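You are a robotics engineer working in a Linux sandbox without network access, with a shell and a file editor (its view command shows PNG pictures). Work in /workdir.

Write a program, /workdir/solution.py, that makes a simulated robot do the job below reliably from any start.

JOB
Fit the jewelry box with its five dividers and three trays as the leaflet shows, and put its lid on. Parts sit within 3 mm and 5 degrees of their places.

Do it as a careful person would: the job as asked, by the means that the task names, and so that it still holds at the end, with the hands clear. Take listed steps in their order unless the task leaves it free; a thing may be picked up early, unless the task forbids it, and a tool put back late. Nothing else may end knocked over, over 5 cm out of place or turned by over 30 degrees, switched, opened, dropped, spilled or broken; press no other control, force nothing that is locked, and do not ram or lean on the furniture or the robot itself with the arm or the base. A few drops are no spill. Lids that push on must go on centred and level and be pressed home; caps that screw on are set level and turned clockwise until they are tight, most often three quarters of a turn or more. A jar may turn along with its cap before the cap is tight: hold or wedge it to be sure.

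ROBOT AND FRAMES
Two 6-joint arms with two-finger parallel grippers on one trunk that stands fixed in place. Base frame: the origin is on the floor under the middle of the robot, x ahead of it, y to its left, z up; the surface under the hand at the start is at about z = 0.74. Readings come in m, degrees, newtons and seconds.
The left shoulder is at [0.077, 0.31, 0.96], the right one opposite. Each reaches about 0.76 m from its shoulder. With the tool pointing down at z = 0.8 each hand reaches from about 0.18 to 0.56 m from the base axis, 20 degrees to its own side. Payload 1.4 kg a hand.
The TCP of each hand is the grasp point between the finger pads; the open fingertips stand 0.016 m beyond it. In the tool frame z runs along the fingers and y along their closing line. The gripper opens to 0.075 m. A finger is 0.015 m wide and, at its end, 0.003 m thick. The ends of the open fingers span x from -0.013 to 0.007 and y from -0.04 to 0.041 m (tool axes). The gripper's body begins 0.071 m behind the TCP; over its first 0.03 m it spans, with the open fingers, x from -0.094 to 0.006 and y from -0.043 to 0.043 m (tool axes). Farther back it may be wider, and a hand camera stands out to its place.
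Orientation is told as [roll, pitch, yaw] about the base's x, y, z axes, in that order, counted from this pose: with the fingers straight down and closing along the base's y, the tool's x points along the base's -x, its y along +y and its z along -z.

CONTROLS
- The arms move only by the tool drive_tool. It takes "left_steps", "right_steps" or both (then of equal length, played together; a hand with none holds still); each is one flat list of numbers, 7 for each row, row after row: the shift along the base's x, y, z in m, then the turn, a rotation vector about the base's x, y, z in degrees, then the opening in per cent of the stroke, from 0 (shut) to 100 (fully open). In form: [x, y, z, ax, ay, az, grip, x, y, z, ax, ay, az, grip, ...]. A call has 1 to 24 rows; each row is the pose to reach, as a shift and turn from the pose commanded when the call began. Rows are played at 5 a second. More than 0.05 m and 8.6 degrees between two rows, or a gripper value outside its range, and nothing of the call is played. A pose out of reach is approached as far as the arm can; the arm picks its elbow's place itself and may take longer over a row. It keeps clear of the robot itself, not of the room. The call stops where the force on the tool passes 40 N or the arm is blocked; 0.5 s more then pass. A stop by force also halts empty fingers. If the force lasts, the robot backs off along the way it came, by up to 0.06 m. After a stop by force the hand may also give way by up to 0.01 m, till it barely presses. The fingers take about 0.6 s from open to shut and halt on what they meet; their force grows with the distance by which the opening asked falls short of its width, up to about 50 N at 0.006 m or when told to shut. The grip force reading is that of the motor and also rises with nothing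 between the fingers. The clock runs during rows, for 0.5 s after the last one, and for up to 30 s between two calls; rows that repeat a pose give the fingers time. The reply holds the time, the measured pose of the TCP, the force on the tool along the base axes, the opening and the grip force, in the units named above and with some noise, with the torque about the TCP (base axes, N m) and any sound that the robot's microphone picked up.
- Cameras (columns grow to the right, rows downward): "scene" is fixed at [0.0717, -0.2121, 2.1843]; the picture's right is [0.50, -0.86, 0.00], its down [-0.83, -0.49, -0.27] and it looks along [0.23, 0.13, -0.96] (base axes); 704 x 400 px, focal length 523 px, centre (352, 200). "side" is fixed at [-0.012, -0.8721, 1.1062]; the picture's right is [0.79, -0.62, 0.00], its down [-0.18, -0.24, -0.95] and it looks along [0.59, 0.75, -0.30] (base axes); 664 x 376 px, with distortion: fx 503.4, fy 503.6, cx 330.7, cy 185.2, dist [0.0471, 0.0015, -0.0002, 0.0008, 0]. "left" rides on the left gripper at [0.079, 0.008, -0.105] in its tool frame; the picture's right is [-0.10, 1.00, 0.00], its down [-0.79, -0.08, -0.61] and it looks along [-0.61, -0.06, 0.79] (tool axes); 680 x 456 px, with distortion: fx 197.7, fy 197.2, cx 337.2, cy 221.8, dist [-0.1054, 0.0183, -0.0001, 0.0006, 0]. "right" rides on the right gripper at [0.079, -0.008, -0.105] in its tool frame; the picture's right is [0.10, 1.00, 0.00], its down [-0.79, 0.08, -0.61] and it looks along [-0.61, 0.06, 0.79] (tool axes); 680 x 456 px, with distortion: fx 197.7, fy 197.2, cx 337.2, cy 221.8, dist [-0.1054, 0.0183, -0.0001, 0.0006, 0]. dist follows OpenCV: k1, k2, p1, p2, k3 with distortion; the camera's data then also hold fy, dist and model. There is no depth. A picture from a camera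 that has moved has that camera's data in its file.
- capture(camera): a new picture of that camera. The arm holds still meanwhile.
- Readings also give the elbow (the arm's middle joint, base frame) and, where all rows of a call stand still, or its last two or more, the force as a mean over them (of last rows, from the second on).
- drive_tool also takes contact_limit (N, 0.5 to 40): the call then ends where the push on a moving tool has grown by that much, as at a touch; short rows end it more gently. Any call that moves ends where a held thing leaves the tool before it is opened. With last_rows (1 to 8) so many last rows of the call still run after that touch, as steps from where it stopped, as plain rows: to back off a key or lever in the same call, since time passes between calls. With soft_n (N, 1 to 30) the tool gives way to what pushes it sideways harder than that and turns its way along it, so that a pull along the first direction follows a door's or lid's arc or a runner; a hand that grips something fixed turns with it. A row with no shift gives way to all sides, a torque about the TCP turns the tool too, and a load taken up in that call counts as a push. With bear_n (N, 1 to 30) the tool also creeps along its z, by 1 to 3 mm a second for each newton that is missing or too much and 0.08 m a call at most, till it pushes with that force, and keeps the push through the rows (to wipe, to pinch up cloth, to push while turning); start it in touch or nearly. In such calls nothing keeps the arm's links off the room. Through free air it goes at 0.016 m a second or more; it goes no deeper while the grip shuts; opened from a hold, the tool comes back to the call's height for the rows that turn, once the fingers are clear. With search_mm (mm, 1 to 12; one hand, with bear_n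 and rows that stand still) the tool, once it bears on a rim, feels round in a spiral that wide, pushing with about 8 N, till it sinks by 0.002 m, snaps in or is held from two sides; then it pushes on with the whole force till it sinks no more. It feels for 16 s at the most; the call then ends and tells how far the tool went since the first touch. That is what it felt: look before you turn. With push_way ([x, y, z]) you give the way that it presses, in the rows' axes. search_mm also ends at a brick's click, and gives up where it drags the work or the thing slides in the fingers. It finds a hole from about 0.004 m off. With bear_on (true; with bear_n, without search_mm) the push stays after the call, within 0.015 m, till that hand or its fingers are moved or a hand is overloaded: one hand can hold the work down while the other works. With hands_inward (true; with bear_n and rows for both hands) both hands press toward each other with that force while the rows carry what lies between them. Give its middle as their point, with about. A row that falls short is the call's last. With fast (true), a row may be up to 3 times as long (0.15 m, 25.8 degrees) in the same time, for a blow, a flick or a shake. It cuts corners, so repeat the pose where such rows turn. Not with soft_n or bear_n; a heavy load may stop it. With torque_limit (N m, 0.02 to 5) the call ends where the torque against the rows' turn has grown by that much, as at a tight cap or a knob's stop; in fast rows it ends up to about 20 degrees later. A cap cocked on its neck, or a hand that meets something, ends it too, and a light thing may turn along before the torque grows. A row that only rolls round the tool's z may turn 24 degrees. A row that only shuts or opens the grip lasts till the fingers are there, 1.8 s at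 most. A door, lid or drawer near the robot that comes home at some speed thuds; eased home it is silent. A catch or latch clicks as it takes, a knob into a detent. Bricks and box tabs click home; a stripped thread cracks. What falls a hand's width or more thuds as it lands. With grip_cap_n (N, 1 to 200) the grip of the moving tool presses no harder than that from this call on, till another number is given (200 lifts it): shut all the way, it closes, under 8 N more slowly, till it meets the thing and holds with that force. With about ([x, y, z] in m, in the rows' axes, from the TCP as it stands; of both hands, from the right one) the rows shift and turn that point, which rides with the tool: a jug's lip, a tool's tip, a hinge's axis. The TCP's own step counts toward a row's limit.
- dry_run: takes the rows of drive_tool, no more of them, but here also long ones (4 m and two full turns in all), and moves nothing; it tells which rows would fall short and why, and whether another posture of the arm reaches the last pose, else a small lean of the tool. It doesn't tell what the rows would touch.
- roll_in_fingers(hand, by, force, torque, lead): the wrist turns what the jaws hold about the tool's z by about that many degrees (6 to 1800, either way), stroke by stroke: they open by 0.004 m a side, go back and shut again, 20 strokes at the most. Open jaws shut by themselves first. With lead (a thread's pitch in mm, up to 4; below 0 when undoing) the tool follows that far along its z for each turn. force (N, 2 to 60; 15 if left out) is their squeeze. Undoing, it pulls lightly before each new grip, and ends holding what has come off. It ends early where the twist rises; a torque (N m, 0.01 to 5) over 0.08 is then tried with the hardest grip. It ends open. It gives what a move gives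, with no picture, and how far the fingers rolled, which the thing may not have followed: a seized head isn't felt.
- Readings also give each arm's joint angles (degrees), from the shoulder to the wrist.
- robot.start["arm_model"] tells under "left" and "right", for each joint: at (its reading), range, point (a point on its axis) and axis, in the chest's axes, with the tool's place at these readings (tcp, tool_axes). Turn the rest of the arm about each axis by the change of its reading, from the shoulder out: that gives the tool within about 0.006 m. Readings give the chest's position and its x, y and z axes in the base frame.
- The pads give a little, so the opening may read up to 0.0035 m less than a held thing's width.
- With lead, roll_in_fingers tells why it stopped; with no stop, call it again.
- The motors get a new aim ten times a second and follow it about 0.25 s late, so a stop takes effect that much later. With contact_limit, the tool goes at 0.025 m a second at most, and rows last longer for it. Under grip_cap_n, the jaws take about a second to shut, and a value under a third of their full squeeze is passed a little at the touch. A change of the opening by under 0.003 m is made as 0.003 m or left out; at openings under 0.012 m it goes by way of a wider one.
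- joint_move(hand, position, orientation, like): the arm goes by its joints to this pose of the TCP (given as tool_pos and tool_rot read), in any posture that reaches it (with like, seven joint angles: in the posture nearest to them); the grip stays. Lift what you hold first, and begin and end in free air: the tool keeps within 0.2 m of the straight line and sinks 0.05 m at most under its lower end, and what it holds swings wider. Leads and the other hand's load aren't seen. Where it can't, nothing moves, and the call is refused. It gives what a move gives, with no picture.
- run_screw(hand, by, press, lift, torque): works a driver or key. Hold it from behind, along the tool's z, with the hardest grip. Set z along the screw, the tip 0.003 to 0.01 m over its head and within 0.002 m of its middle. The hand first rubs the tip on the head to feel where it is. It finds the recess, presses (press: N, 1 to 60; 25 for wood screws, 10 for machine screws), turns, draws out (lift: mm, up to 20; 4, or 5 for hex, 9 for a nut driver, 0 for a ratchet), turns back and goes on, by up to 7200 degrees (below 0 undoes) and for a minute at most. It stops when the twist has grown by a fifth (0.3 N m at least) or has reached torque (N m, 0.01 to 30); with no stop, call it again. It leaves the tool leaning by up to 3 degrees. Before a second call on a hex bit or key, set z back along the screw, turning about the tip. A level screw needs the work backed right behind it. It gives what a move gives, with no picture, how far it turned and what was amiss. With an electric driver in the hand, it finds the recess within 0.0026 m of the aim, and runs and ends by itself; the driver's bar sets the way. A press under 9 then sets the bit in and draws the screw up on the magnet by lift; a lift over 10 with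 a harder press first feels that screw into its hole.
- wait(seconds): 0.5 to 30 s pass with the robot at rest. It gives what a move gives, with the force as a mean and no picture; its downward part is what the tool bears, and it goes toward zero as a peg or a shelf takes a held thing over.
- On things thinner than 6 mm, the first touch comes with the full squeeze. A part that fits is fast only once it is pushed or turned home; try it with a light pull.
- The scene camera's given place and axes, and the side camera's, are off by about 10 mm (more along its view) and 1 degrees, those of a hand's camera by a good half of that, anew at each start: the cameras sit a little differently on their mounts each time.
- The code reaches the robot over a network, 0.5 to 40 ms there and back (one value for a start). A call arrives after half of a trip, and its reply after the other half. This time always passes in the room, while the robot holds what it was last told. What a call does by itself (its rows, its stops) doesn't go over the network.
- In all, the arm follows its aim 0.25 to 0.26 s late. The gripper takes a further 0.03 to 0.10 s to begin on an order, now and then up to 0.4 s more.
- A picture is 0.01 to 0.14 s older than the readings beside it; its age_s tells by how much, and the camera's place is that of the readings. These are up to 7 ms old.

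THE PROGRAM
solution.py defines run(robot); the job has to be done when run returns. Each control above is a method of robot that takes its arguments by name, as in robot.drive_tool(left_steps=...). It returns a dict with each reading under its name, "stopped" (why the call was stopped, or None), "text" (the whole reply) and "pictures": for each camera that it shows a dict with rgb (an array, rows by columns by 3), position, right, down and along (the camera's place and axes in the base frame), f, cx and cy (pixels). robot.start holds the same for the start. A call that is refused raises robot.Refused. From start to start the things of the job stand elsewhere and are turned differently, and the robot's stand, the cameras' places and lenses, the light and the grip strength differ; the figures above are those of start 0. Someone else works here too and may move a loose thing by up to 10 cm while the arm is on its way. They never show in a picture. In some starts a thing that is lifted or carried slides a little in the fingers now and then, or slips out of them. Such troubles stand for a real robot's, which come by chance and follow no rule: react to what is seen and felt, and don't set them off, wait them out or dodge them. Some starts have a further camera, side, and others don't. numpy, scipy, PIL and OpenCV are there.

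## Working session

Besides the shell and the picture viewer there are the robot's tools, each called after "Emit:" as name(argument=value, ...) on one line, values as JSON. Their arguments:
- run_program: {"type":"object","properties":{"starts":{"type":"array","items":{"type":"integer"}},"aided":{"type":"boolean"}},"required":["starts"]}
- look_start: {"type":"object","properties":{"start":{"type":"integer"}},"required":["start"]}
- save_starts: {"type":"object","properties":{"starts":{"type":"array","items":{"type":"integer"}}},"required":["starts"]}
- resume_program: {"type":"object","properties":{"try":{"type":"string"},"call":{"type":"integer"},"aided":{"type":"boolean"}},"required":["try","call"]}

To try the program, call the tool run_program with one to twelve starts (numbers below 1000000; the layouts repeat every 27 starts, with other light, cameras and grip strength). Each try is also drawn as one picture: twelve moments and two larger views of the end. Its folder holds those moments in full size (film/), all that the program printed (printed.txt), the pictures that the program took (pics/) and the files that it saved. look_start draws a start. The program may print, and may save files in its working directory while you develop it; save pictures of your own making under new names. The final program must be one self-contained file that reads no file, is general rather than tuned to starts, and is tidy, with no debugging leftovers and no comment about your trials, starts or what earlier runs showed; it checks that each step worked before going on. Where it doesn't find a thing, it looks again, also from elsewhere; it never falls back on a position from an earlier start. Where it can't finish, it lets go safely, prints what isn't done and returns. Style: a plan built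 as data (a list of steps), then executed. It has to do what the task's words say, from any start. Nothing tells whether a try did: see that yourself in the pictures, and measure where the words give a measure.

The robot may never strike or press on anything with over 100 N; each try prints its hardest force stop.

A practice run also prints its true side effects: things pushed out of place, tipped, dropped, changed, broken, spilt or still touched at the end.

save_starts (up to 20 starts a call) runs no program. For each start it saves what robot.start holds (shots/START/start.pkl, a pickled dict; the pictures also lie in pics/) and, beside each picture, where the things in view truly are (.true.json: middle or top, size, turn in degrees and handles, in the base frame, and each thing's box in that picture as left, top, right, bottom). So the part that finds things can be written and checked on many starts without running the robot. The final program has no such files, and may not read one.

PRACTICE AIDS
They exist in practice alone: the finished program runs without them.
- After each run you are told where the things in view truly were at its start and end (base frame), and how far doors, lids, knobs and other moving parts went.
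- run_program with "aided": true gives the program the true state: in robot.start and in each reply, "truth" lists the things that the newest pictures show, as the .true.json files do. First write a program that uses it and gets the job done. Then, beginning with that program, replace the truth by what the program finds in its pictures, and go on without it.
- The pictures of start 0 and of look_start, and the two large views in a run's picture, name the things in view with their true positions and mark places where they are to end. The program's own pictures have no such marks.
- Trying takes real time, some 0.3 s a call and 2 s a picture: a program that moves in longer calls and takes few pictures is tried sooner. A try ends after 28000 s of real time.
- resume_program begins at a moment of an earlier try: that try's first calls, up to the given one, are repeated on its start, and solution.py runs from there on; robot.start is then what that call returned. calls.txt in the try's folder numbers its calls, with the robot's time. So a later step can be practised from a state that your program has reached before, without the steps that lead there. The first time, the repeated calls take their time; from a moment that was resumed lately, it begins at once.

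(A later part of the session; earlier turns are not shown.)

```bash
cd /workdir; cat src/d_spot.py src/e_arm.py src/f_things.py
```

```text
# ---------------------------------------------------------------- finding things from afar

CELL = 2.5 * MM
WORKSPACE = np.array([[0.17, -0.74], [0.86, 0.74]])

# How surfaces look from above against the table: least and greatest lightness, warmth and greenness.
LOOKS = {
    "dark wood": ((-4, 0.4, -0.6), (-0.4, 1.9, 0.05)),
    "pale wood": ((0.38, -0.15, -0.35), (2.2, 0.9, 0.2)),
    "lath": ((-0.4, -0.45, -0.35), (2.2, 0.9, 0.2)),    # also has to be narrow, and lighter than what lies beside it
    "red wood": ((-1.5, 0.6, -1.2), (0.8, 2.6, 0.5)),
    "red": ((-3, 1.0, -2.5), (-0.4, 3.5, -0.65)),
    "green": ((-3, -1.0, 0.4), (-0.3, 0.6, 2.5)),
    "blue": ((-3, -3.5, -1.6), (-0.3, -1.05, -0.2)),
    "board": ((-1.5, -1.1, -0.2), (0.6, -0.26, 0.22)),
    "table": ((-1.5, -0.22, -0.2), (0.6, 0.2, 0.2)),
    "wood": ((-4, 0.35, -2.5), (1.5, 3.5, 0.5)),
}


def patch(length, width, x=0, y=0):
    return x, y, length, width


BOARD_RIM = [("board", 1, patch(280, 320), patch(230, 270)), ("table", -1, patch(280, 320), patch(230, 270)),
             ("board", -1, patch(320, 360), patch(282, 322))]

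# For each kind of thing the height at which its pattern is drawn, and its parts: (look, weight, patch, hole in it).
PATTERNS = {
    "box": (0.035, [("dark wood", 0.5, patch(204, 144), patch(180, 120)), ("wood", 0.5, patch(180, 120), None),
                    ("dark wood", -0.9, patch(250, 190), patch(208, 148))]),
    "lid": (0.020, [("pale wood", 0.7, patch(196, 136), patch(80, 40)), ("dark wood", 0.3, patch(50, 12), None),
                    ("pale wood", -0.7, patch(230, 170), patch(208, 148)), ("pale wood", -0.3, patch(50, 12), None)]),
    "board": (0.009, BOARD_RIM),
    "rack": (0.009, BOARD_RIM + [("lath", 0.5, patch(12, 170, x), None) for x in both(34.5)]),
    **{colour: (0.014, [(colour, 0.4, patch(44, 44, 0, 28), None), (colour, 0.4, patch(44, 44, 0, -28), None),
                        ("red wood", 0.2, patch(60, 118), patch(50, 108)),
                        (colour, -0.8, patch(84, 142), patch(62, 120))])
       for colour in TRAYS},
    **{kind: (0.034, [("lath", 0.35, patch(length, 6), None), ("pale wood", 0.15, patch(length, 6), None),
                      ("lath", 0.5, patch(length - 4, 6), patch(0.7 * length, 8)),
                      ("lath", -0.7, patch(length, 48), patch(length, 32)),
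                      ("lath", -0.6, patch(length + 56, 8), patch(length + 8, 8)),
                      ("pale wood", -0.7, patch(length, 110), patch(length, 32))])
       for kind, length in (("long", 182), ("short", 122))},
}
ENOUGH = {"board": 0.2, "rack": 0.3, "lid": 0.48}


def plan_view(view, height, region=WORKSPACE):
    """The picture's features laid onto a level plane, and where the picture shows that plane."""
    x, y = np.meshgrid(*(np.arange(a, b, CELL) for a, b in region.T), indexing="ij")
    points = apply(inv(view.camera.T), np.dstack([x, y, np.full_like(x, TABLE + height)]))
    pixels = view.pixels(points)
    return sample(view.features, pixels), view.shows(pixels) & (unit(points)[..., 2] > 0.35)


def table_colour(view):
    features, shown = plan_view(view, 0, np.array([[0.2, -0.55], [0.7, 0.55]]))
    return np.median(features[shown], axis=0)


def likeness(features, look):
    low, high = np.array(LOOKS[look], np.float32)
    alike = (np.minimum(features - low, high - features) / np.float32([0.5, 0.4, 0.25]) + 0.5).clip(0, 1).prod(-1)
    if look == "lath":
        disc = cv2.getStructuringElement(cv2.MORPH_ELLIPSE, (15, 15))
        alike *= (2 * cv2.morphologyEx(features[..., 0], cv2.MORPH_TOPHAT, disc) - 0.4).clip(0, 1)
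    return alike


def stencil(area, hole, yaw, half):
    x, y = np.mgrid[-half:half + 1, -half:half + 1] * CELL / MM
    cos, sin = np.cos(yaw * DEG), np.sin(yaw * DEG)
    u, v = x * cos + y * sin, y * cos - x * sin

    def inside(cx, cy, length, width):
        return (np.minimum(length / 2 - abs(u - cx), width / 2 - abs(v - cy)) * MM / CELL + 0.5).clip(0, 1)
    mask = inside(*area) * (1 - inside(*hole) if hole else 1)
    return (mask / mask.sum()).astype(np.float32)


def spot(view, white, pattern, region=WORKSPACE, count=10):
    """The best matches of a pattern in a view: (score, level pose at the pattern's height)."""
    height, parts = pattern
    features, shown = plan_view(view, height, region)
    maps = {look: likeness(features - white, look) * shown.astype(np.float32) for look, *_ in parts}
    half = int(max(np.hypot(area[2], area[3]) for _, _, area, _ in parts) / 2 * MM / CELL) + 1
    yaws = np.arange(0, 180, 4.0)
    scores = np.array([sum(cv2.filter2D(maps[look], -1, sum(weight * stencil(area, hole, yaw, half)
                                                            for name, weight, area, hole in parts if name == look),
                                        borderType=cv2.BORDER_CONSTANT) for look in maps) for yaw in yaws])
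    found, best = [], scores.max(0)
    for _ in range(count):
        i, j = np.unravel_index(best.argmax(), best.shape)
        k = scores[:, i, j].argmax()
        a, b, c = scores[[k - 1, k, (k + 1) % len(yaws)], i, j]
        yaw = yaws[k] + 2 * (a - c) / min(a - 2 * b + c, -1e-9)
        found.append((b, flat(*(region[0] + np.array([i, j]) * CELL), TABLE + height, yaw)))
        taken = stencil(patch(1.3 * parts[0][2][2], 2 * max(parts[0][2][3], 24)), None, yaw, 2 * half)
        mark = np.zeros_like(best)
        mark[i, j] = 1
        best[cv2.filter2D(mark, -1, taken / taken.max(), borderType=cv2.BORDER_CONSTANT) > 0.5] = -1
    return found


# ---------------------------------------------------------------- the arms

STROKE = 0.075
STEERING = np.array([0.35] * 5 + [0.7])     # the share of a miss that one step makes up; more makes soft joints hunt
ARMS_APART = 0.055
GRIPPER_BALLS = MM * np.array([(-44, 0, -190, 45), (-44, 0, -130, 50), (-50, 0, -85, 62), (-5, 0, -85, 50),
                               (40, 0, -120, 30), (82, 0, -112, 32), (-15, 0, -40, 42), (-3, 0, 0, 22)])


class Trouble(Exception):
    """A step did not work out."""


def arm_balls(hand, T):
    """Balls (x, y, z, radius) that enclose an arm whose tool is at T."""
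    q = joints_for(hand, T)[0]
    shoulder = shift(0.06, 0.3 * SIDE[hand], 0.96) @ turn("z", -SIDE[hand] * q[0]) @ shift(x=0.02) @ turn("y", q[1])
    forearm = shoulder @ shift(z=UPPER_ARM) @ turn("y", q[2])
    centres = apply(forearm, np.linspace([-0.03, 0, 0], FOREARM, 6))
    return np.r_[np.c_[centres, np.full(6, 0.05)], np.c_[apply(T, GRIPPER_BALLS[:, :3]), GRIPPER_BALLS[:, 3]]]


def ball_gap(a, b):
    return (np.linalg.norm(a[:, None, :3] - b[:, :3], axis=2) - a[:, None, 3] - b[:, 3]).min()


def trunk_gap(T):
    """How far a gripper at T keeps ahead of the robot's trunk, or above it."""
    x, _, z = apply(T, GRIPPER_BALLS[:, :3]).T - GRIPPER_BALLS[:, 3]
    return np.maximum(x - 0.15, z - 0.93).min()


def line(A, B, step):
    """Poses on the straight way from A to B."""
    way = between(A, B)
    count = int(max(np.linalg.norm(way[:3]) / step, np.linalg.norm(way[3:]) / (4 * DEG))) + 1
    return [moved(A, way * k / count) for k in range(1, count + 1)]


class Arm:
    """One arm. Poses are true ones; `read` and `aim` are those of its motors."""

    def __init__(self, robot, hand, belief):
        self.robot, self.hand, self.belief = robot, hand, belief
        self.read = self.aim = self.reading(robot.start)
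        self.width = self.opening = robot.start[f"{hand}_gripper_width"]
        self.error = Frame(pose(self.read[:3, 3]))
        self.tool = Frame(pose(R=self.read[:3, :3]), self.error)
        self.camera = Frame(parent=self.tool)
        self.forces = [np.zeros(3)]     # the readings of force since the last glide through free air
        self.held = self.grasp = self.view = self.white = None
        belief.reset(self.error, spread(5, 5, 3, 2.2, 2.2, 3))

    def reading(self, reply):
        R = Rotation.from_euler("xyz", reply[f"{self.hand}_tool_rot"], degrees=True).as_matrix()
        return pose(reply[f"{self.hand}_tool_pos"], R @ DOWN[:3, :3])

    def follow(self, read):
        """Take in a new reading of the pose; its error changes with the way that the arm has gone."""
        step = between(self.read, read)
        way = np.linalg.norm(step[:3]) / 0.2 + np.linalg.norm(step[3:]) / (80 * DEG)
        self.belief.loosen(self.error, spread(2.8, 2.8, 2, 0.7, 0.7, 0.5) * np.sqrt(min(way, 2.5) + 0.005))
        self.error.local = pose(self.error.local[:3, 3] + step[:3], self.error.local[:3, :3])
        self.read, self.tool.local = read, pose(R=read[:3, :3])

    def as_read(self, T):
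        return pose(T[:3, 3] - self.error.local[:3, 3] + self.read[:3, 3], self.error.local[:3, :3].T @ T[:3, :3])

    def margin(self, *poses):
        """How far the worst of some poses is from the limits of reach, in degrees."""
        return min(min(joints_for(self.hand, T)[1], trunk_gap(T) / MM) for T in map(self.as_read, poses))

    def outward(self, T):
        """The level way from the shoulder to a pose."""
        return unit((T[:3, 3] - [0.06, 0.3 * SIDE[self.hand], 0]) * [1, 1, 0])

    def balls(self, T):
        return arm_balls(self.hand, self.as_read(T))

    def lowest(self, T):
        """The height of the lowest point of the gripper and of what it holds, with the tool at T."""
        points = np.array([(0, -self.width / 2, 0.017), (0, self.width / 2, 0.017), (0.1, 0, -0.092)])
        if self.held:
            points = np.r_[points, apply(self.held.local, self.held.shape.corners)]
        return apply(T, points)[:, 2].min()

    def lag(self):
        return self.aim[:3, 3] - self.read[:3, 3]

    def play(self, aims, **options):
        """Drive through poses of the motors."""
        for first in range(0, len(aims), 24):
            part = aims[first:first + 24]
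            rows = [[*between(self.aim, T) / np.repeat([1, DEG], 3), 100 * min(self.opening / STROKE, 1)] for T in part]
            reply = self.robot.drive_tool(**{f"{self.hand}_steps": [float(v) for v in np.ravel(rows)]}, **options)
            self.follow(self.reading(reply))
            self.aim, self.width = part[-1], reply[f"{self.hand}_gripper_width"]
            self.forces.append(np.array(reply[f"{self.hand}_force"]))
            if reply["stopped"] or "out of reach" in reply["text"]:
                self.aim = self.read
                raise Trouble(f"the {self.hand} arm stopped: {reply['stopped'] or 'out of reach'}")

    def set_opening(self, opening, **options):
        self.opening = opening
        self.play([self.aim] * 3, **options)

    def sweep(self, T, floor):
        """Poses of the motors on the way to T by the joints, kept as high as its ends or as a floor."""
        start, end = (joints_for(self.hand, P)[0] for P in (self.aim, self.as_read(T)))
        fine = [tool_at(self.hand, q) for q in np.linspace(start, end, 12)]
        steps = np.array([between(a, b) for a, b in zip(fine, fine[1:])]).reshape(-1, 2, 3)
        rows = 11 * (np.linalg.norm(steps, axis=2) / [0.04, 0.13]).max()
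        times = np.linspace(0, 1, int((1.9 if self.held else 1.35) * rows) + 3)[1:]
        times = times - 0.3 * np.sin(2 * np.pi * times) / (2 * np.pi)
        poses = [tool_at(self.hand, start + t * (end - start)) for t in times]
        floor = min(floor, self.lowest(self.aim), self.lowest(poses[-1]))
        return [within_limits(self.hand, shift(z=max(0, floor - self.lowest(P))) @ P) for P in poses]

    def glide(self, T, step=0.008):
        """Go straight to T through free air."""
        self.play(line(self.aim, self.as_read(T), step))
        del self.forces[:-1]

    def draw(self, way, step):
        """Shift the aim, keeping the corrections that it holds."""
        self.play(line(self.aim, pose(way) @ self.aim, step))

    def carry(self, A, B, step):
        """Move the aim as from pose A to pose B, keeping the corrections that it holds."""
        self.play(line(self.aim, moved(self.aim, between(A, B)), step))

    def push(self, way):
        """How hard the tool pushes along a way, beyond what it read in free air."""
        return (np.median(self.forces[:5], axis=0) - self.forces[-1]) @ way

    def lower(self, T, way=-UP, step=1.5 * MM, limit=3.0, patience=0):
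        """Feed the tool along a way till it is level with T, steering toward T; False if it is held up first.

        Joints that keep moving one way follow small corrections best, so the feed is steady. Once the
        tool pushes with the limit, it only steers, for as many steps as its patience lasts.
        """
        for _ in range(60):
            miss = between(self.tool.T, T)
            ahead, excess = miss[:3] @ way, self.push(way) - limit
            patience -= excess > 0
            if ahead < 0.5 * MM or patience < 0:
                break
            miss[:3] -= ahead * way
            feed = min(step, max(ahead, 1.5 * MM)) if excess <= 0 else -min(excess, 3) * 0.3 * MM
            self.play([moved(self.aim, STEERING * miss + np.r_[feed * way, 0, 0, 0])])
        return ahead < 0.5 * MM

    def wiggle(self, size, turns=2):
        """Let the aim circle round where it is, rocking a little."""
        phases = np.linspace(0, 2 * np.pi * turns, 10 * turns + 1)[1:]
        sizes = size * np.minimum(1, np.minimum(phases, phases[-1] - phases) / 1.8)
        self.play([moved(self.aim, s * np.array([np.cos(a), np.sin(a), 0, 0, 0, 7 * np.sin(1.5 * a)]))
                   for a, s in zip(phases, sizes)])


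# ---------------------------------------------------------------- the things of the job

@dataclass(frozen=True)
class Kind:
    name: str
    shape: Shape
    stand: float    # height of its foot above the table at the start (mm)
    slack: tuple    # doubt of that height (mm) and of its tilt about x and y (degrees)
    grips: tuple = ()   # fingertip point x, y, z (mm), the tool's yaw, the width held (mm), reluctance
    pitch: float = 0    # the forward lean of the tool that suits it best
    ledges: tuple = ()  # heights over its place (mm) at which it can catch on the way in
    leeway: tuple = (5, 5, 3)   # how far off it may seem to sit along its axes (mm); grooves and walls hold it closer


TRAY_GRIPS = ((0, 0, 8, 0, 6, 0), *((0, y, 8, 0, 4, 3) for y in both(56)),
              *((x, y, 8, 90, 4, 3) for x in both(27) for y in both(28)))
BOX_GRIPS = tuple((x, y, z, 90 * (y == 0), 11, reluctance) for x, y in ((0, 64.5), (0, -64.5), (94.5, 0), (-94.5, 0))
                  for z, reluctance in ((42, 0), (56, 5)))
KINDS = {kind.name: kind for kind in (
    Kind("box", box_shape(), 0, (0.5, 0.15, 0.15), BOX_GRIPS, 10),
    Kind("rack", rack_shape(), 0, (0.5, 0.15, 0.15)),
    Kind("board", Shape([BOARD]), 0, (0.5, 0.15, 0.15)),
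    Kind("long", divider_shape(183, SHORT_GROOVES, (0, 13.1), (13.1, DIVIDER_HEIGHT)), 9, (0.5, 3, 0.3),
         ((0, 0, 9, 0, 6, 0),), 0, (54,)),
    Kind("short", divider_shape(123, LONG_GROOVES, (14.3, DIVIDER_HEIGHT), (0, 14.3)), 9, (0.5, 3, 0.3),
         ((0, 0, 12, 0, 6, 0),), 0, (54, 28, 14)),
    *(Kind(colour, tray_shape(colour), 5, (4, 4, 6), TRAY_GRIPS, 10, (26, 18), (2.4, 5, 3))
      for colour in TRAYS),
    Kind("lid", lid_shape(), 6, (4, 2.5, 3), ((0, 0, 16, 0, 14, 0), (0, 0, 16, 90, 60, 2)), 15, (5,), (3.5, 3.5, 3.6)),
)}
COUNTS = {"box": 1, "rack": 1, "board": 1, "long": 2, "short": 3, "red": 1, "green": 1, "blue": 1, "lid": 1}
END_GRIPS = {"long": (56, 70, 82), "short": (52, 45)}
ROLLS = dict.fromkeys(DIVIDERS, (0, *(side * roll for roll in range(3, 25, 3) for side in (-1, 1))))


class Thing(Frame):
    """Its parent is None while it lies loose, a tool frame while held, and the box once it is put in."""

    def __init__(self, kind):
        super().__init__()
        self.kind, self.shape = kind, kind.shape
        self.located = self.fallen = False
        self.place = None

    def top(self):
        return TABLE + 0.14 if self.fallen else apply(self.T, self.shape.corners)[:, 2].max()


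@dataclass
class Grasp:
    arm: Arm
    tool: np.ndarray    # the tool's pose in the thing's frame once it is held
    width: float
    roll: float         # how far the tool leans sideways from that pose while it takes the thing
    cost: float

    def taking(self, T):
        tips = shift(z=10 * MM)
        return T @ self.tool @ tips @ turn("x", self.roll) @ inv(tips)

    def opening(self, extra):
        return min(self.width + extra * MM, STROKE)

    @property
    def upright(self):
        """Whether the fingers reach down over the thing from its top."""
        return self.tool[2, 2] < -0.6 and not self.by_edges

    @property
    def by_edges(self):
        """Whether a divider is held from top edge to bottom edge."""
        return abs(self.tool[2, 1]) > 0.3


def grip_pose(x, y, z, yaw, pitch):
    z += 8 * abs(np.sin(pitch * DEG))
    return flat(x * MM, y * MM, z * MM, yaw) @ turn("y", -pitch) @ DOWN @ shift(3 * MM, 0, -16 * MM)


def holds(kind, T):
    """The ways to hold a kind of thing that rests at T: (tool pose in its frame, width, cost)."""
    frame, grips, roll = np.eye(4), kind.grips, roll_of(T)
    if kind.name in DIVIDERS and abs(roll) > 30:
        # One that has tipped over is taken across, near an end, so that the other hand can take its middle.
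        frame = shift(z=DIVIDER_HEIGHT / 2 * MM) @ turn("x", -roll if abs(roll) < 150 else 180)
        _, width, depth = np.ptp(apply(inv(frame), kind.shape.corners), axis=0) / MM
        z = 2.2 - depth / 2 if abs(roll) < 150 else -2
        grips = [(side * x, 0, z, 0, width, 0) for x in END_GRIPS[kind.name] for side in (-1, 1)]
    for (x, y, z, yaw, width, cost), flip, pitch in itertools.product(grips, (0, 180), range(0, 51, 5)):
        tool = frame @ grip_pose(x, y, z, yaw + flip, pitch)
        in_the_way = grips is not kind.grips and tool[0, 0] * x > 0
        yield tool, width * MM, cost + 4 * in_the_way + ((pitch - kind.pitch) / 15) ** 2


def is_askew(T):
    return T[2, 2] < np.cos(12 * DEG)


def footprint(shape, T, step=0.012):
    """Points round the foot of a shape's bounding box."""
    (x0, y0, _), (x1, y1, _) = shape.bounds
    corners = np.array([[x0, y0, 0], [x1, y0, 0], [x1, y1, 0], [x0, y1, 0], [x0, y0, 0]])
    sides = [np.linspace(a, b, int(np.linalg.norm(b - a) / step) + 2) for a, b in zip(corners, corners[1:])]
    return apply(T, np.concatenate(sides + [np.zeros((1, 3))]))


def gap(shape, T, points):
    """The least level distance of points from a shape's bounding box (negative inside)."""
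    return (abs(apply(inv(T), points)[:, :2]) - shape.bounds[1, :2]).max(1).min()
```

```bash
cd /workdir; cat src/g_cell.py
```

```text
# ---------------------------------------------------------------- seeing and planning

FINGERTIPS = shift(z=10 * MM)
SLIDE = spread(2, 0.2, 2, 0.2, 2, 0.2)     # how a thing may slide between the pads, about the fingertips
HALF_TURNS = (np.eye(4), turn("z", 180))


def park_pose(hand):
    return flat(0.24, 0.5 * SIDE[hand], 0.97, 20 * SIDE[hand]) @ turn("y", -10) @ DOWN


def hover_height(kind):
    return (kind.ledges[0] + 25) * MM


class Cell:
    """The robot and what it knows of the table."""

    def __init__(self, robot):
        self.robot, self.belief = robot, Belief()
        self.arms = [Arm(robot, hand, self.belief) for hand in SIDE]
        self.things = [Thing(KINDS[name]) for name, count in COUNTS.items() for _ in range(count)]
        self.box, self.box_site = self.things[0], None
        self.rack, = self.of_kind("rack")
        self.failures, self.subject = 0, None   # of the present step, and the part that it is about
        self.scene = Frame(camera_pose(robot.start["pictures"]["scene"]))
        self.belief.reset(self.scene, spread(10, 10, 20, 1.2, 1.2, 1.2))

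    def whims(self):
        """Extra costs that make each new attempt at a step choose other grasps and viewpoints."""
        random = np.random.default_rng(self.failures)
        while True:
            yield max(self.failures - 1, 0) * random.random()

    def other(self, arm):
        return self.arms[arm is self.arms[0]]

    def free_arms(self):
        return [arm for arm in self.arms if arm.held is None]

    def holder(self, thing):
        return next((arm for arm in self.arms if arm.held is thing), None)

    def of_kind(self, *names):
        return [thing for thing in self.things if thing.kind.name in names]

    def loose(self, *names):
        return [thing for thing in self.of_kind(*names or KINDS) if thing.located and thing.parent is None]

    def bodies(self, but=None):
        return [(thing.shape, thing.T) for thing in self.things if thing.located and thing is not but]

    # -- close looks

    def picture(self, camera):
        return self.robot.capture(camera=camera)["pictures"][camera]

    def calibrate(self, arm):
        picture = self.robot.start["pictures"][arm.hand]
        told = inv(arm.reading(self.robot.start)) @ camera_pose(picture)
        for attempt in range(4):
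            arm.camera.local, agreement = camera_mount(picture, told, arm.width)
            arm.view = self.hand_view(arm, picture)
            arm.white = table_colour(arm.view)
            if agreement > 0.6:
                return
            self.travel(arm, flat(0.28, 0.25 * SIDE[arm.hand], 0.88, -20 * attempt * SIDE[arm.hand]) @ DOWN)
            picture = self.picture(arm.hand)
        raise Trouble(f"the {arm.hand} camera does not show its fingers")

    def hand_view(self, arm, picture):
        view, other = View(picture, arm.camera), self.other(arm)
        view.cover(gripper_shape(arm.width, with_camera=False), inv(arm.camera.local))
        view.intruders = [(gripper_shape(other.width), other.tool)]
        return view

    def shoot(self, *arms):
        """Take pictures with hands' cameras, after reading where the arms have crept to."""
        reply = self.robot.wait(seconds=0.5)
        for arm, picture in [(arm, self.picture(arm.hand)) for arm in arms]:
            arm.follow(arm.reading(reply))
            arm.view = self.hand_view(arm, picture)

    def edges(self, view, thing, M=None):
        """The edges of a thing that a view should show, at the believed pose or at M in its camera's frame."""
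        bodies = self.bodies() + [(shape, frame.T) for shape, frame in view.intruders]
        return visible_edges(view, view.camera.T if M is None else thing.T @ inv(M), thing.shape, thing.T, bodies)

    def search(self, view, thing, rounds=4):
        """The best fit of a thing in a view within the doubt of its pose; None if too little would show."""
        expected, doubt = inv(view.camera.T) @ thing.T, self.belief.doubt(thing, view.camera)
        fits = []
        for around in (False, True, False, True)[:rounds]:
            M = fits[-1].M if around else expected
            edges = self.edges(view, thing, M)
            if len(edges.points) < 24:
                break
            fits.append(fit_edges(view, edges, expected, doubt, M if around else None))
            if fits[-1].agreement > 0.75 and (around or np.linalg.norm(fits[-1].M[:3, 3] - M[:3, 3]) < 4 * MM):
                break
        return max(fits[1::2] or fits, key=Fit.merit, default=None)

    def unsettle(self, thing):
        """Allow for a thing having slid in the fingers, dropped into the box or been pushed along the table."""
        if self.holder(thing):
            self.belief.loosen(thing, 4 * SLIDE, thing.parent.T @ FINGERTIPS)
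        else:
            self.belief.loosen(thing, spread(3, 3, 3, 2, 2, 2) if thing.parent else spread(8, 8, *thing.kind.slack, 6))

    def match(self, arm, thing, confirm=False):
        """Learn a thing's pose from a hand's view. Gives the agreement: 0 if it is not there, None if too little shows.

        Where the fit is poor, the search is widened, unless the view is only to confirm a plainer one.
        """
        fit = self.search(arm.view, thing)
        if fit is None:
            return None
        if fit.agreement < 0.72 or fit.surprise > 20:
            if confirm:
                return None
            before = self.belief.P.copy()
            self.unsettle(thing)
            wider = self.search(arm.view, thing)
            if wider and wider.agreement > 0.65 and wider.merit() > fit.merit() + 0.12:
                fit = wider
            else:
                self.belief.P = before
        if fit.agreement < 0.58 or fit.surprise > 40:
            return 0
        self.belief.learn(thing, arm.camera, fit.M, fit.information * min(fit.agreement / 0.85, 1) ** 4)
        if thing.parent is None and thing.kind.name not in BOARDS:
            self.settle(thing)
        return fit.agreement

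    def settle(self, thing):
        """Take in that a loose thing does not reach into the table or into a board."""
        points = apply(thing.T, thing.shape.points)
        floor = np.full(len(points), TABLE)
        for board in self.loose(*BOARDS):
            floor[(abs(apply(inv(board.T), points)[:, :2]) < board.shape.hi[0, :2] - 0.012).all(1)] = TABLE + BOARD[2][1] * MM
        sunk, up = (floor - points[:, 2]).max(), np.r_[thing.T[2, :3], 0, 0, 0]
        if sunk > 1.5 * MM:
            self.belief.learn(thing, Frame(), shift(z=sunk - MM) @ thing.T, np.outer(up, up) / (1.5 * MM) ** 2)

    def look(self, arm, *things):
        """Take a picture with a hand's camera and fit the things in it, in their order."""
        self.shoot(arm)
        return {thing: self.match(arm, thing) for thing in things}

    def neighbours(self, thing, T):
        """The other loose things that a close look at the pose T shows as well."""
        return [other for other in self.loose() if other is not thing and other.kind.name != "board"
                and np.linalg.norm(other.T[:2, 3] - T[:2, 3]) < 0.16]

    # -- finding things

    def sight(self, view, thing, T):
        """Take in the match of a thing's pattern at the pose T."""
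        kind = thing.kind
        height = T[2, 3] - TABLE - kind.stand * MM
        yaw = yaw_of(T) if not thing.located else yaw_of(thing.T) + (yaw_of(T) - yaw_of(thing.T) + 90) % 180 - 90
        seen = flat(*T[:2, 3], TABLE + kind.stand * MM, yaw % 180 - 180 if kind.name in ("box", "rack") else yaw)
        miss = between(thing.T, seen)
        if not thing.located or np.linalg.norm(miss[:2]) > 10 * MM or abs(miss[5]) > 6 * DEG:
            self.belief.put(thing, seen, None, spread(100, 100, *kind.slack, 30))
        else:
            self.belief.loosen(thing, spread(3, 3, 0, 0, 0, 2))
        thing.located = True
        ends = np.array([[-0.06, 0, height], [0.06, 0, height]])
        target = view.pixels(apply(inv(view.camera.T) @ seen, ends))
        M = expected = inv(view.camera.T) @ thing.T
        sigma = (6 if kind.name in ("box", *BOARDS) else 2.5) * MM * view.focal[0] / M[2, 3]
        for _ in range(3):
            pixels, motion = view.motion(M, ends)
            M, information = adjust(M, expected, self.belief.doubt(thing, view.camera), motion.reshape(4, 6),
                                    (target - pixels).ravel(), np.full(4, sigma ** -2))
        self.belief.learn(thing, view.camera, M, information)

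    def promise(self, thing, T):
        """What speaks for a match at T besides its looks: the thing was last there or near, or belongs there."""
        away = np.linalg.norm(T[:2, 3] - thing.T[:2, 3])
        x, y = (inv(self.rack.T) @ T)[:2, 3] / MM
        racked = any(abs(x) < 20 and abs(y - slot) < 12 for slot in RACK_SLOTS.get(thing.kind.name, ()))
        near = 0.15 * (away < 0.015) + (0.35 if thing.fallen else 0.1) * (away < 0.15)
        return near + 0.3 * racked - 0.2 * (abs(T[1, 3]) > 0.58)

    def explains(self, other, thing, T):
        """Whether a match of one thing's pattern at T is just a part of another thing."""
        names = thing.kind.name, other.kind.name
        alongside = set(names) <= set(DIVIDERS) and abs(other.T[:3, 0] @ T[:3, 0]) > 0.97
        boxed = other is self.box and not thing.fallen and thing.kind.name not in BOARDS
        return (alongside or boxed or names == ("board", "rack")) and gap(other.shape, other.T, T[None, :3, 3]) < 8 * MM

    def matches(self, thing, found, sought=()):
        """Those of the matches of its pattern that may be a thing, likeliest first."""
        known = [other for other in self.things if other.located and other not in sought]
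        rated = [(score + self.promise(thing, T), T) for score, T in found
                 if not any(self.explains(other, thing, T) for other in known)]
        return [T for score, T in sorted(rated, key=lambda pair: -pair[0]) if score > ENOUGH.get(thing.kind.name, 0.55)]

    def scan(self, view, white, things):
        """Find loose things by their patterns; gives those that were not found."""
        missing = list(things)
        for name, group in itertools.groupby(things, lambda thing: thing.kind.name):
            found = spot(view, white, PATTERNS[name])
            for thing in group:
                for T in self.matches(thing, found, missing)[:1]:
                    self.sight(view, thing, T)
                    missing.remove(thing)
        return missing

    def survey(self):
        """Find all loose things from above, and with the hands' cameras those that do not show there."""
        for arm in self.arms:
            self.park(arm)
        view = View(self.picture("scene"), self.scene)
        white, fallen = table_colour(view), [thing for thing in self.things if thing.fallen]
        hidden = fallen + [self.box] * any(thing.kind.name == "lid" for thing in fallen)
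        missing = self.scan(view, white, [thing for thing in self.things if thing.parent is None and thing not in hidden])
        for (x, y), arm in itertools.product(((0.36, 0.3), (0.36, 0.05), (0.3, 0.48)), self.free_arms()):
            if any(thing.kind.name not in BOARDS for thing in missing):
                self.travel(arm, flat(x, y * SIDE[arm.hand], 0.98, 0) @ turn("y", -10) @ DOWN)
                self.look(arm, *(thing for thing in self.loose("box", "rack", "lid") if thing not in missing))
                missing = self.scan(arm.view, arm.white, missing)
                self.park(arm)
        for thing in missing:
            thing.located = thing.located and thing.kind.name in ("box", *BOARDS)
        for thing in fallen:
            if not self.seek(thing, view, white):
                arm = self.peer(thing, thing.T)
                if arm:
                    self.seek(thing, arm.view, arm.white)

    def seek(self, thing, view, white):
        """Examine the likeliest matches of a fallen thing in a view till it is found."""
        eye, found = view.camera.T[:3, 3], spot(view, white, PATTERNS[thing.kind.name])
        return any(self.examine(thing, T, eye) for T in self.matches(thing, found)[:3])

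    def peer(self, thing, T):
        """Take a close picture of the place T where a thing is sought; gives the arm that did, or None."""
        for arm in sorted(self.free_arms(), key=lambda arm: -SIDE[arm.hand] * T[1, 3]):
            if self.overlook(arm, T):
                self.look(arm, *dict.fromkeys([self.box] + self.neighbours(thing, T)))
                return arm
        return None

    def lies(self, thing, T, eye):
        """Poses in which a thing may rest on the table or on other things, and show from an eye as its match at T."""
        sight = (T[:3, 3] - eye) / (T[2, 3] - eye[2])
        by_box = gap(self.box.shape, self.box.T, footprint(thing.shape, T)) < 0.01
        pitches = range(-36, 37, 12) if by_box else (-12, 0, 12)
        rolls = range(0, 360, 30) if thing.kind.name in DIVIDERS else pitches
        for roll, pitch, height in itertools.product(rolls, pitches, (0.007, 0.035, 0.06)[:1 + 2 * by_box]):
            S = T @ turn("y", pitch) @ turn("x", roll) @ pose(-thing.shape.bounds.mean(0))
            heights = apply(S, thing.shape.points)[:, 2]
            if height + np.ptp(heights) / 2 < 0.09:
                yield pose(sight * (TABLE + height - heights.min())) @ S

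    def is_vacant(self, thing, S):
        """Whether a thing at the pose S would lie mostly outside the table and all other things."""
        cores = apply(S, (thing.shape.lo + thing.shape.hi) / 2)
        sunk = [shape.depth(apply(inv(B), cores)).max(1) > 0 for shape, B in self.bodies(but=thing)]
        return np.any(sunk + [cores[:, 2] < TABLE - 3 * MM], axis=0).mean() < 0.45

    def weigh(self, thing, S, views):
        """Fit a thing near the pose S to some views in turn: their evidence, the least agreement and the pose."""
        self.belief.put(thing, S, None, spread(4, 4, 4, 8, 3, 3))
        fits = {}
        for view in (*views, views[0]):
            fit = self.search(view, thing)
            if fit:
                fits[view] = fit
                self.belief.learn(thing, view.camera, fit.M, fit.information)
            self.belief.loosen(thing, spread(2, 2, 2, 1, 1, 1))
        return sum(map(Fit.evidence, fits.values())), min((fit.agreement for fit in fits.values()), default=0), thing.T

    def likeliest(self, thing, lies, views):
        """Where some views agree that a thing lies, near one of several poses; None if they do not."""
        verdicts = []
        for first, view in enumerate(views):
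            fits = []
            for S in lies:
                self.belief.put(thing, S, None, np.zeros(6))
                self.belief.loosen(thing, spread(6, 6, 9, 0, 0, 0), pose(S[:3, 3]))
                self.belief.loosen(thing, spread(0, 0, 0, 10 if thing.kind.name in DIVIDERS else 4.5, 4.5, 4))
                fits.append(self.search(view, thing, rounds=1))
            fits = [fit for fit in fits if fit and self.is_vacant(thing, view.camera.T @ fit.M)]
            for fit in sorted(fits, key=Fit.evidence)[-6:]:
                verdicts.append(self.weigh(thing, view.camera.T @ fit.M, views[first:] + views[:first]))
        verdicts = [(evidence, S) for evidence, agreement, S in verdicts if agreement > 0.65 and self.is_vacant(thing, S)]
        return max([(15 * len(views), None)] + verdicts, key=lambda verdict: verdict[0])[1]

    def examine(self, thing, T, eye):
        """Look at a match at T from both sides, to find out whether it is a fallen thing and how that lies."""
        fell, views, last = thing.T, [], None
        for side in (-1, 1):
            arm = self.peer(thing, T @ shift(y=0.065 * side))
            if arm:
                last, arm.view.camera = arm, Frame(arm.camera.T)
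                views.append(arm.view)
        thing.located = True
        S = self.likeliest(thing, list(self.lies(thing, T, eye)), views)
        if S is not None:
            self.belief.put(thing, S, None, spread(3, 3, 3, 2, 2, 2))
            thing.fallen = self.look(last, thing)[thing] == 0
        if thing.fallen:
            thing.located, thing.local = False, fell
        return thing.located

    # -- ways through the air

    def clear_height(self):
        """How high hands and what they hold travel."""
        tops = [thing.top() for thing in self.things if (thing.located or thing.fallen) and not self.holder(thing)]
        return max(tops + [TABLE + BOX_RIM * MM]) + 0.023

    def clearance(self, arm, aims):
        other = self.other(arm)
        balls = other.balls(other.tool.T)
        return min(ball_gap(arm_balls(arm.hand, P), balls) for P in aims)

    def travel(self, arm, T):
        """Go to T over everything; the other arm makes way."""
        if arm.margin(T) < -15:
            raise Trouble(f"the {arm.hand} arm does not reach so far")
        self.rise(arm)
        aims = arm.sweep(T, self.clear_height())
        if self.clearance(arm, aims) < ARMS_APART - 0.005:
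            self.park(self.other(arm))
        arm.play(aims)

    def overlook(self, arm, T):
        """Point a hand at a place from well above it, from another side after each failure; False if it is too far."""
        out = arm.outward(T)
        bearing = np.arctan2(out[1], out[0]) / DEG + (0, 0, 35, -35)[self.failures % 4]
        for pitch in range(0, 56, 5):
            P = flat(*T[:2, 3], TABLE + 0.03, bearing) @ turn("y", -pitch) @ DOWN
            P = P @ shift(z=0.15 / P[2, 2])
            if arm.margin(P) > 3:
                self.travel(arm, P)
                return True
        return False

    def rise(self, arm, way=UP):
        """Raise the hand and what it holds to the clear height, drawing it in where the reach asks for that."""
        up = self.clear_height() - arm.lowest(arm.tool.T)
        if up > 8 * MM:
            lift = way / way[2] * up
            options = [lift - arm.outward(arm.tool.T) * back for back in np.arange(0, 0.12, 0.005)]
            lift = next((option for option in options if arm.margin(pose(option) @ arm.tool.T) > 2), lift)
            arm.draw(lift - UP * arm.lag()[2], 0.02)

    def park(self, arm):
        if np.linalg.norm(arm.tool.T[:3, 3] - park_pose(arm.hand)[:3, 3]) > 0.05:
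            self.rise(arm)
            arm.play(arm.sweep(park_pose(arm.hand), self.clear_height()))

    # -- grasps

    def room(self, T, width, but):
        """The least distance of a gripper at T from the table and from all things but one."""
        points = apply(T, gripper_points(round(width, 3)))
        gaps = [-shape.depth(apply(inv(S), points)).max() for shape, S in self.bodies(but)
                if np.linalg.norm(S[:2, 3] - T[:2, 3]) < 0.35]
        return min(gaps + [points[:, 2].min() - TABLE])

    def strain(self, arm, poses):
        """The cost of working at poses near the end of an arm's reach."""
        margin = arm.margin(*poses)
        return np.inf if margin < 2 else max(0, 9 - margin) ** 2 / 12

    def grasps(self, thing, T):
        """The grasps that reach a thing at the pose T, cheapest first."""
        found = []
        choices = itertools.product(self.free_arms(), holds(thing.kind, np.eye(4) if self.holder(thing) else T))
        for (arm, (tool, width, cost)), whim in zip(choices, self.whims()):
            cost += 2 * whim
            for roll in ROLLS.get(thing.kind.name, (0, -4, 4, -8, 8)):
                grasp = Grasp(arm, tool, width, roll, cost + (roll / 6) ** 2)
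                P = grasp.taking(T)
                grasp.cost += self.strain(arm, [P, P @ shift(z=-0.06)])
                found.append(grasp)
                if grasp.cost <= cost and not (is_askew(T) and thing.parent is None):
                    break
        return sorted((grasp for grasp in found if grasp.cost < np.inf), key=lambda grasp: grasp.cost)

    def can_take(self, thing, T, grasp):
        """Whether there is room for a grasp; less will do once a step has failed several times."""
        least = (1.5 - 1.5 * max(self.failures - 2, 0)) * MM
        return all(self.room(grasp.taking(T) @ shift(z=-back), grasp.opening(16), thing) > least for back in (0, 0.03))

    def any_grasp(self, thing):
        return next((grasp for grasp in self.grasps(thing, thing.T) if self.can_take(thing, thing.T, grasp)), None)

    def putting(self, arm, P, rise):
        """The cost of coming down by `rise` to the tool pose P, with some reach to spare."""
        return self.strain(arm, [P, pose(rise * UP + 0.012 * arm.outward(P)) @ P])

    def transfer(self, thing, T, goal):
        """The best grasp by which a thing at T can be put into the box at a goal, or None."""
        best = None
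        for grasp in self.grasps(thing, T):
            for P in (goal @ half @ grasp.tool for half in HALF_TURNS):
                cost = grasp.cost + self.putting(grasp.arm, P, hover_height(thing.kind))
                if (cost < (best.cost if best else np.inf) and self.can_take(thing, T, grasp)
                        and self.room(P, grasp.opening(8), thing) > 0):
                    best = replace(grasp, cost=cost)
        return best

    def way_round(self, arm, place):
        """A place in the box, turned so that the arm can put what it holds there; None if it cannot."""
        thing, options = arm.held, []
        for turned in (place @ half for half in HALF_TURNS):
            P = self.box.T @ turned @ inv(thing.local)
            margin = arm.margin(P, shift(z=hover_height(thing.kind)) @ P)
            if margin > 1.5 and self.room(P, arm.grasp.opening(8), thing) > -3 * MM:
                options.append((margin, turned))
        return max(options, key=lambda option: option[0], default=(0, None))[1]
```

```bash
cd /workdir; sed -n 1,300p src/h_work.py
```

```text
# ---------------------------------------------------------------- the work

NUDGES = ((0, 0), (0, 0), (0, 0), (0, 0.8), (0, -0.8), (1, 0), (-1, 0), (0, 0))     # where to try at the rim (mm)

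# Where hands may pass a divider that is held by its edges, or else upside down: y toward the taker, z, its roll.
MEETINGS = {True: ((0.1, 0.15, 0.2), 0.92, (-20, 0, 20)), False: ((-0.08, 0, 0.08), 1.0, (-105, -90, 90, 105))}


class Worker(Cell):

    def find_all(self):
        for arm in self.arms:
            self.calibrate(arm)
        self.survey()
        self.inspect_box()

    def inspect_box(self):
        """A close look at the box, which also tells how far the scene camera is off."""
        if not self.box.located:
            raise Trouble("the box was not found")
        for arm in self.arms:
            if self.overlook(arm, self.box.T):
                self.regard(arm, self.box)

    # -- taking and letting go

    def regard(self, arm, thing):
        """Look at a thing till it keeps still; it has to be near where it is believed to be."""
        for _ in range(4):
            before = (inv(arm.camera.T) @ thing.T)[:3, 3]
            if not self.look(arm, thing, *self.neighbours(thing, thing.T))[thing]:
                break
            if np.linalg.norm((inv(arm.camera.T) @ thing.T)[:3, 3] - before) < 15 * MM:
                return
        raise Trouble(f"the {thing.kind.name} is not where it was")

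    def approach(self, thing, grasp):
        arm, T = grasp.arm, grasp.taking(thing.T)
        arm.opening = grasp.opening(30)
        back = 0.09 if self.holder(thing) else (arm.lowest(T) - self.clear_height()) / T[2, 2]
        self.travel(arm, T @ shift(z=-back))
        self.regard(arm, thing)

    def grip(self, thing, choose):
        """Close a hand on a thing, by the grasp that `choose` gives for its latest pose."""
        grasp = None
        for _ in range(4):
            last, grasp = grasp, choose()
            if grasp is None:
                raise Trouble(f"no grasp reaches the {thing.kind.name}")
            if last and last.arm is grasp.arm and last.tool[:3, 1] @ grasp.tool[:3, 1] > 0.9:
                break
            self.approach(thing, grasp)
        arm = grasp.arm
        arm.opening = grasp.opening(18)
        arm.glide(grasp.taking(thing.T) @ shift(z=-0.032), 0.012)
        self.regard(arm, thing)
        T = grasp.taking(thing.T) @ shift(z=2 * MM * grasp.by_edges)
        arm.lower(T, T[:3, 2], 4 * MM, limit=4)
        self.regard(arm, thing)
        miss = as_step(inv(grasp.taking(thing.T)) @ arm.tool.T)
        if np.linalg.norm(miss[:3]) > 5 * MM:
            raise Trouble(f"the fingers did not get round the {thing.kind.name}")
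        arm.set_opening(0)
        if not -3.6 * MM < arm.width - grasp.width < 4 * MM:
            arm.set_opening(grasp.opening(18))
            raise Trouble(f"the fingers missed the {thing.kind.name}")
        return grasp

    def take(self, thing, choose):
        """Grip a thing, which then rides with the hand; gives the arm."""
        grasp = self.grip(thing, choose)
        arm, tips, wanted = grasp.arm, grasp.arm.tool.T @ FINGERTIPS, grasp.tool @ FINGERTIPS
        off = as_step(inv(tips) @ thing.T @ wanted) * [1, 0, 1, 0, 1, 0]    # the pads set the rest straight
        self.belief.put(thing, tips @ as_pose(off) @ inv(wanted), arm.tool, np.zeros(6))
        self.belief.loosen(thing, spread(1, 1, 1, 8 if grasp.by_edges else 1.5, 1, 1.5), tips)
        arm.held, arm.grasp, thing.place = thing, grasp, None
        return arm

    def pick(self, thing, choose):
        arm = self.take(thing, choose)
        back = UP if gap(self.box.shape, self.box.T, footprint(thing.shape, thing.T)) < 0 else -arm.tool.T[:3, 2]
        arm.draw(0.018 * (UP + back) / (1 + back[2]), 0.005)
        self.rise(arm, back)
        self.check_hold(arm)

    def meeting(self, giver):
        """Where a hand best holds a divider in the air, and the grasp by which the other takes it from its top."""
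        thing, taker, options = giver.held, self.other(giver), []
        sides, z, rolls = MEETINGS[giver.grasp.by_edges]
        places = itertools.product((0.34, 0.4, 0.46), sides, range(0, 360, 15), rolls)
        for (x, y, yaw, roll), whim in zip(places, self.whims()):
            T = flat(x, y * SIDE[taker.hand], z, yaw) @ turn("x", roll)
            P = T @ inv(thing.local)
            cost = self.strain(giver, [P, P @ shift(z=-0.07)]) + whim
            for grasp in self.grasps(thing, T)[:8] if cost < np.inf else ():
                balls = giver.balls(P)[:-2], taker.balls(grasp.taking(T))[:-2]
                low = max(self.clear_height() - 0.02 - (ball[:, 2] - ball[:, 3]).min() for ball in balls)
                cramped = max(0.046 - ball_gap(*balls), low, 0) / (2 * MM)
                options.append((cost + grasp.cost + abs(grasp.roll) / 2 + cramped, P, grasp))
        if not options:
            raise Trouble(f"the hands cannot meet to pass the {thing.kind.name}")
        return min(options, key=lambda option: option[0])[1:]

    def hand_over(self, giver):
        """Pass a divider that had tipped over to the other hand, which takes it the right way up."""
        thing, taker = giver.held, self.other(giver)
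        P, grasp = self.meeting(giver)
        self.park(taker)
        self.travel(giver, P)
        self.belief.loosen(giver.error, spread(4, 4, 4, 2, 2, 2))
        self.check_hold(giver)
        try:
            self.take(thing, lambda: grasp)
        except Trouble:
            taker.draw(-0.08 * taker.tool.T[:3, 2], 0.008)
            self.park(taker)
            raise
        giver.held = None
        giver.set_opening(giver.grasp.opening(22))
        giver.draw(-0.07 * giver.tool.T[:3, 2], 0.007)
        self.park(giver)
        self.check_hold(taker)

    def check_hold(self, arm):
        thing = arm.held
        self.belief.loosen(thing, SLIDE, arm.tool.T @ FINGERTIPS)
        if self.look(arm, thing)[thing] == 0:
            raise Trouble(f"the {thing.kind.name} does not show in the fingers")

    def let_go(self, arm, parent):
        thing = arm.held
        self.belief.put(thing, thing.T, parent, spread(0.8, 0.8, 1.2, 1.5, 0.8, 0.7))
        arm.held, arm.opening = None, arm.grasp.opening(9)
        arm.play([shift(z=np.clip(arm.push(-UP) - 1.5, 0, 6) * 0.6 * MM) @ arm.aim] * 3)
        arm.draw(0.025 * UP, 0.007)
        self.rise(arm)

    # -- the box

    def awkwardness(self, B):
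        """How hard it is to reach all places in the box when it stands at B."""
        left, right = self.arms
        total = 0
        for arm, name, x, y in ((left, "long", 0, 20.5), (left, "short", 45, 0), (right, "red", -60, 0), (right, "lid", 0, 0)):
            kind = KINDS[name]
            goal = B @ flat(x * MM, y * MM, (BOX_RIM - kind.ledges[0]) * MM, 90 * (name == "short"))
            total += min(((pitch - kind.pitch) / 15) ** 2
                         + self.putting(arm, goal @ half @ grip_pose(*kind.grips[0][:4], pitch), hover_height(kind))
                         for pitch in (5, 15, 25, 35) for half in HALF_TURNS)
        return min(total, 1000)

    def crowding(self, start, end):
        """How much the box would crowd other things on its way and at its end: the cost and the worst of them."""
        way, costs = between(start, end), []
        for thing in self.loose():
            if thing is not self.box and np.linalg.norm(thing.T[:2, 3] - end[:2, 3]) < 0.42:
                points = footprint(thing.shape, thing.T)
                gaps = [gap(self.box.shape, moved(start, way * t), points) for t in np.linspace(0, 1, 6)]
                wanted = 8 * MM if thing.kind.name in BOARDS else 20 * MM
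                short = max(0, min(gaps[0], 8 * MM) - min(gaps)) + max(0, wanted - gaps[-1]) / 2
                costs.append(((short / (5 * MM)) ** 2, thing))
        return sum(cost for cost, _ in costs), max(costs, key=lambda pair: pair[0], default=(0, None))[1]

    def best_site(self):
        """Where the box is best worked on, and what has to make room for it first."""
        now = self.box.T
        sites = [now] + [flat(x, y, now[2, 3], yaw) for x in np.arange(0.32, 0.47, 0.02)
                         for y in np.arange(-0.03, 0.13, 0.025) for yaw in (-102, -90, -78)]
        options = []
        for B in sites:
            cost = self.awkwardness(B) + (B is not now) * (1 + 8 * np.linalg.norm(B[:2, 3] - now[:2, 3]))
            if cost < min((option[0] for option in options), default=np.inf):
                crowding, worst = self.crowding(now, B)
                options.append((cost + crowding, B, None))
                if worst and worst.kind.name in (*TRAYS, "lid"):
                    worst.located = False
                    options.append((cost + 6 + self.crowding(now, B)[0], B, worst))
                    worst.located = True
        return min(options, key=lambda option: option[0])[1:]

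    def bring_box(self):
        """Slide the box to where both arms can work in it."""
        box = self.box
        for _ in range(4):
            site, obstacle = self.best_site()
            if obstacle:
                self.set_aside(obstacle, keep_clear=[moved(box.T, between(box.T, site) * t) for t in (0.5, 1)])
            elif np.allclose(site, box.T):
                break
            else:
                self.slide_box(site)
        self.box_site = box.T

    def slide_box(self, site):
        box = self.box

        def choose():
            found = [(grasp.cost + self.strain(grasp.arm, [grasp.taking(site), shift(z=0.04) @ grasp.taking(site)]), grasp)
                     for grasp in self.grasps(box, box.T) if abs(grasp.roll) < 5]
            found = sorted((pair for pair in found if pair[0] < np.inf), key=lambda pair: pair[0])
            return next((grasp for _, grasp in found if self.can_take(box, box.T, grasp)), None)
        grasp = self.grip(box, choose)
        arm, start, hold = grasp.arm, box.T, inv(box.T) @ grasp.arm.tool.T
        aims = [arm.as_read(B @ hold) for B in line(start, site, 0.008)]
        if self.clearance(arm, aims) < ARMS_APART:
            self.park(self.other(arm))
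        try:
            arm.play(aims)
        finally:
            box.local = moved(start, between(start, arm.tool.T @ inv(hold)) * [1, 1, 0, 0, 0, 1])
            self.belief.loosen(box, spread(6, 6, 0.3, 0.1, 0.1, 5))
            arm.glide(arm.tool.T)
            arm.set_opening(grasp.opening(20))
        self.rise(arm)
        self.regard(arm, box)

    # -- moving a thing out of the way or into reach

    def resting_places(self, thing, keep_clear):
        """Free level poses for a thing on the table or on a board, nearest first."""
        found = []
        obstacles = [(other.shape, other.T, 0.012 if other is self.rack else 0.035) for other in self.loose()
                     if other is not thing and other.kind.name != "board"]
        obstacles += [(self.box.shape, B, 0.035) for B in keep_clear]
        for x, y, yaw in itertools.product(np.arange(0.3, 0.56, 0.04), np.arange(-0.48, 0.49, 0.04), range(0, 180, 45)):
            T = flat(x, y, TABLE, yaw)
            points = footprint(thing.shape, T, 0.025)
            if points[:, 0].min() < 0.2 or abs(points[:, 1]).max() > 0.54:
                continue
            if any(gap(shape, S, points) < least for shape, S, least in obstacles):
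                continue
            for board in self.loose("board"):
                if gap(board.shape, board.T, points) < 0.012:
                    within = (abs(apply(inv(board.T), points)[:, :2]) < board.shape.hi[0, :2] - 0.01).all()
                    T = shift(z=board.shape.hi[0, 2]) @ T if within else None
            if T is not None:
                found.append(T)
        return sorted(found, key=lambda T: np.linalg.norm(T[:2, 3] - thing.T[:2, 3]))

    def rest_for(self, arm, keep_clear, goal):
        """Where an arm can put down what it holds so that it can be taken well afterwards."""
        thing = arm.held
        for T, half in itertools.product(self.resting_places(thing, keep_clear), HALF_TURNS):
            P = T @ half @ inv(thing.local)
            if self.putting(arm, P, 0.08) < 1 and self.room(P, arm.grasp.opening(30), thing) > 0:
                arm.held = None
                after = next(iter(self.grasps(thing, T)), None) if goal is None else self.transfer(thing, T, goal)
                arm.held = thing
                if after and after.cost < 4:
                    return T @ half
        raise Trouble(f"there is no room to put the {thing.kind.name} down")

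    def set_aside(self, thing, keep_clear=(), goal=None):
        if not self.holder(thing):
            self.subject = thing
            self.pick(thing, lambda: self.any_grasp(thing))
        arm = self.holder(thing)
        T = self.rest_for(arm, keep_clear, goal)
        self.travel(arm, shift(z=self.clear_height() - T[2, 3]) @ T @ inv(thing.local))
        self.check_hold(arm)
        arm.glide(shift(z=0.02) @ T @ inv(thing.local))
        arm.lower(shift(z=-0.012) @ T @ inv(thing.local), step=2 * MM)
        self.let_go(arm, None)
        self.belief.put(thing, flat(*thing.T[:2, 3], T[2, 3], yaw_of(thing.T)), None, spread(5, 5, 2, 2, 2, 4))
        self.regard(arm, thing)

    # -- putting a part into the box

    def post(self, watcher, thing, T, poses, elsewhere=False):
        """Set a free hand where it best sees the box and a part at T, while the other hand passes through poses."""
        view, arm, box = watcher.view, self.other(watcher), self.box
        outline = apply(box.T, np.r_[box.shape.corners, footprint(box.shape, shift(z=BOX_RIM * MM), 0.07)[:-1]])
        points = np.r_[outline, apply(T, thing.shape.points[::len(thing.shape.points) // 20])]
        busy = np.concatenate([arm.balls(P) for P in poses]
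                              + [arm_balls(arm.hand, P) for P in arm.sweep(poses[0], self.clear_height())[::2]])
        holder, whims = gripper_shape(arm.width), self.whims()

        def worth(P):
            C = P @ watcher.camera.local
            rays, local = points - C[:3, 3], apply(inv(C), points)
            shown = view.shows(view.pixels(local)) & (unit(local)[:, 2] > 0.5)
            clear = shown & (holder.cast(poses[-1], C[:3, 3], rays)[0] > 1)
            broadside = np.linalg.norm(np.cross(unit(rays), T[:3, 0]), axis=1)
            sharpness = (clear * broadside / np.linalg.norm(rays, axis=1)).sum()
            return shown[:len(outline)].mean() ** 2 * sharpness * (1 - 0.15 * next(whims))

        def is_open(P):
            if elsewhere and np.linalg.norm(between(watcher.tool.T, P)[:3]) < 0.1:
                return False
            balls = watcher.balls(P)
            return (watcher.margin(P) > 4 and balls[:, 0].max() < 0.58 and ball_gap(balls, busy) > ARMS_APART + 0.008
                    and gap(box.shape, box.T, P[None, :3, 3]) > 0.02
                    and self.clearance(watcher, watcher.sweep(P, self.clear_height())) > ARMS_APART)

        options, floor = [(1.25 * worth(watcher.tool.T), watcher.tool.T)], self.clear_height()
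        for bearing, distance, skew, pitch in itertools.product(
                range(60, 161, 20), np.arange(0.18, 0.4, 0.04), range(-50, 51, 25), (0, 25)):
            eye = flat(*box.T[:2, 3], TABLE + 0.2, SIDE[watcher.hand] * bearing) @ shift(x=distance)
            P = eye @ turn("z", 180 + skew) @ turn("y", -pitch) @ DOWN @ pose(-watcher.camera.local[:3, 3])
```

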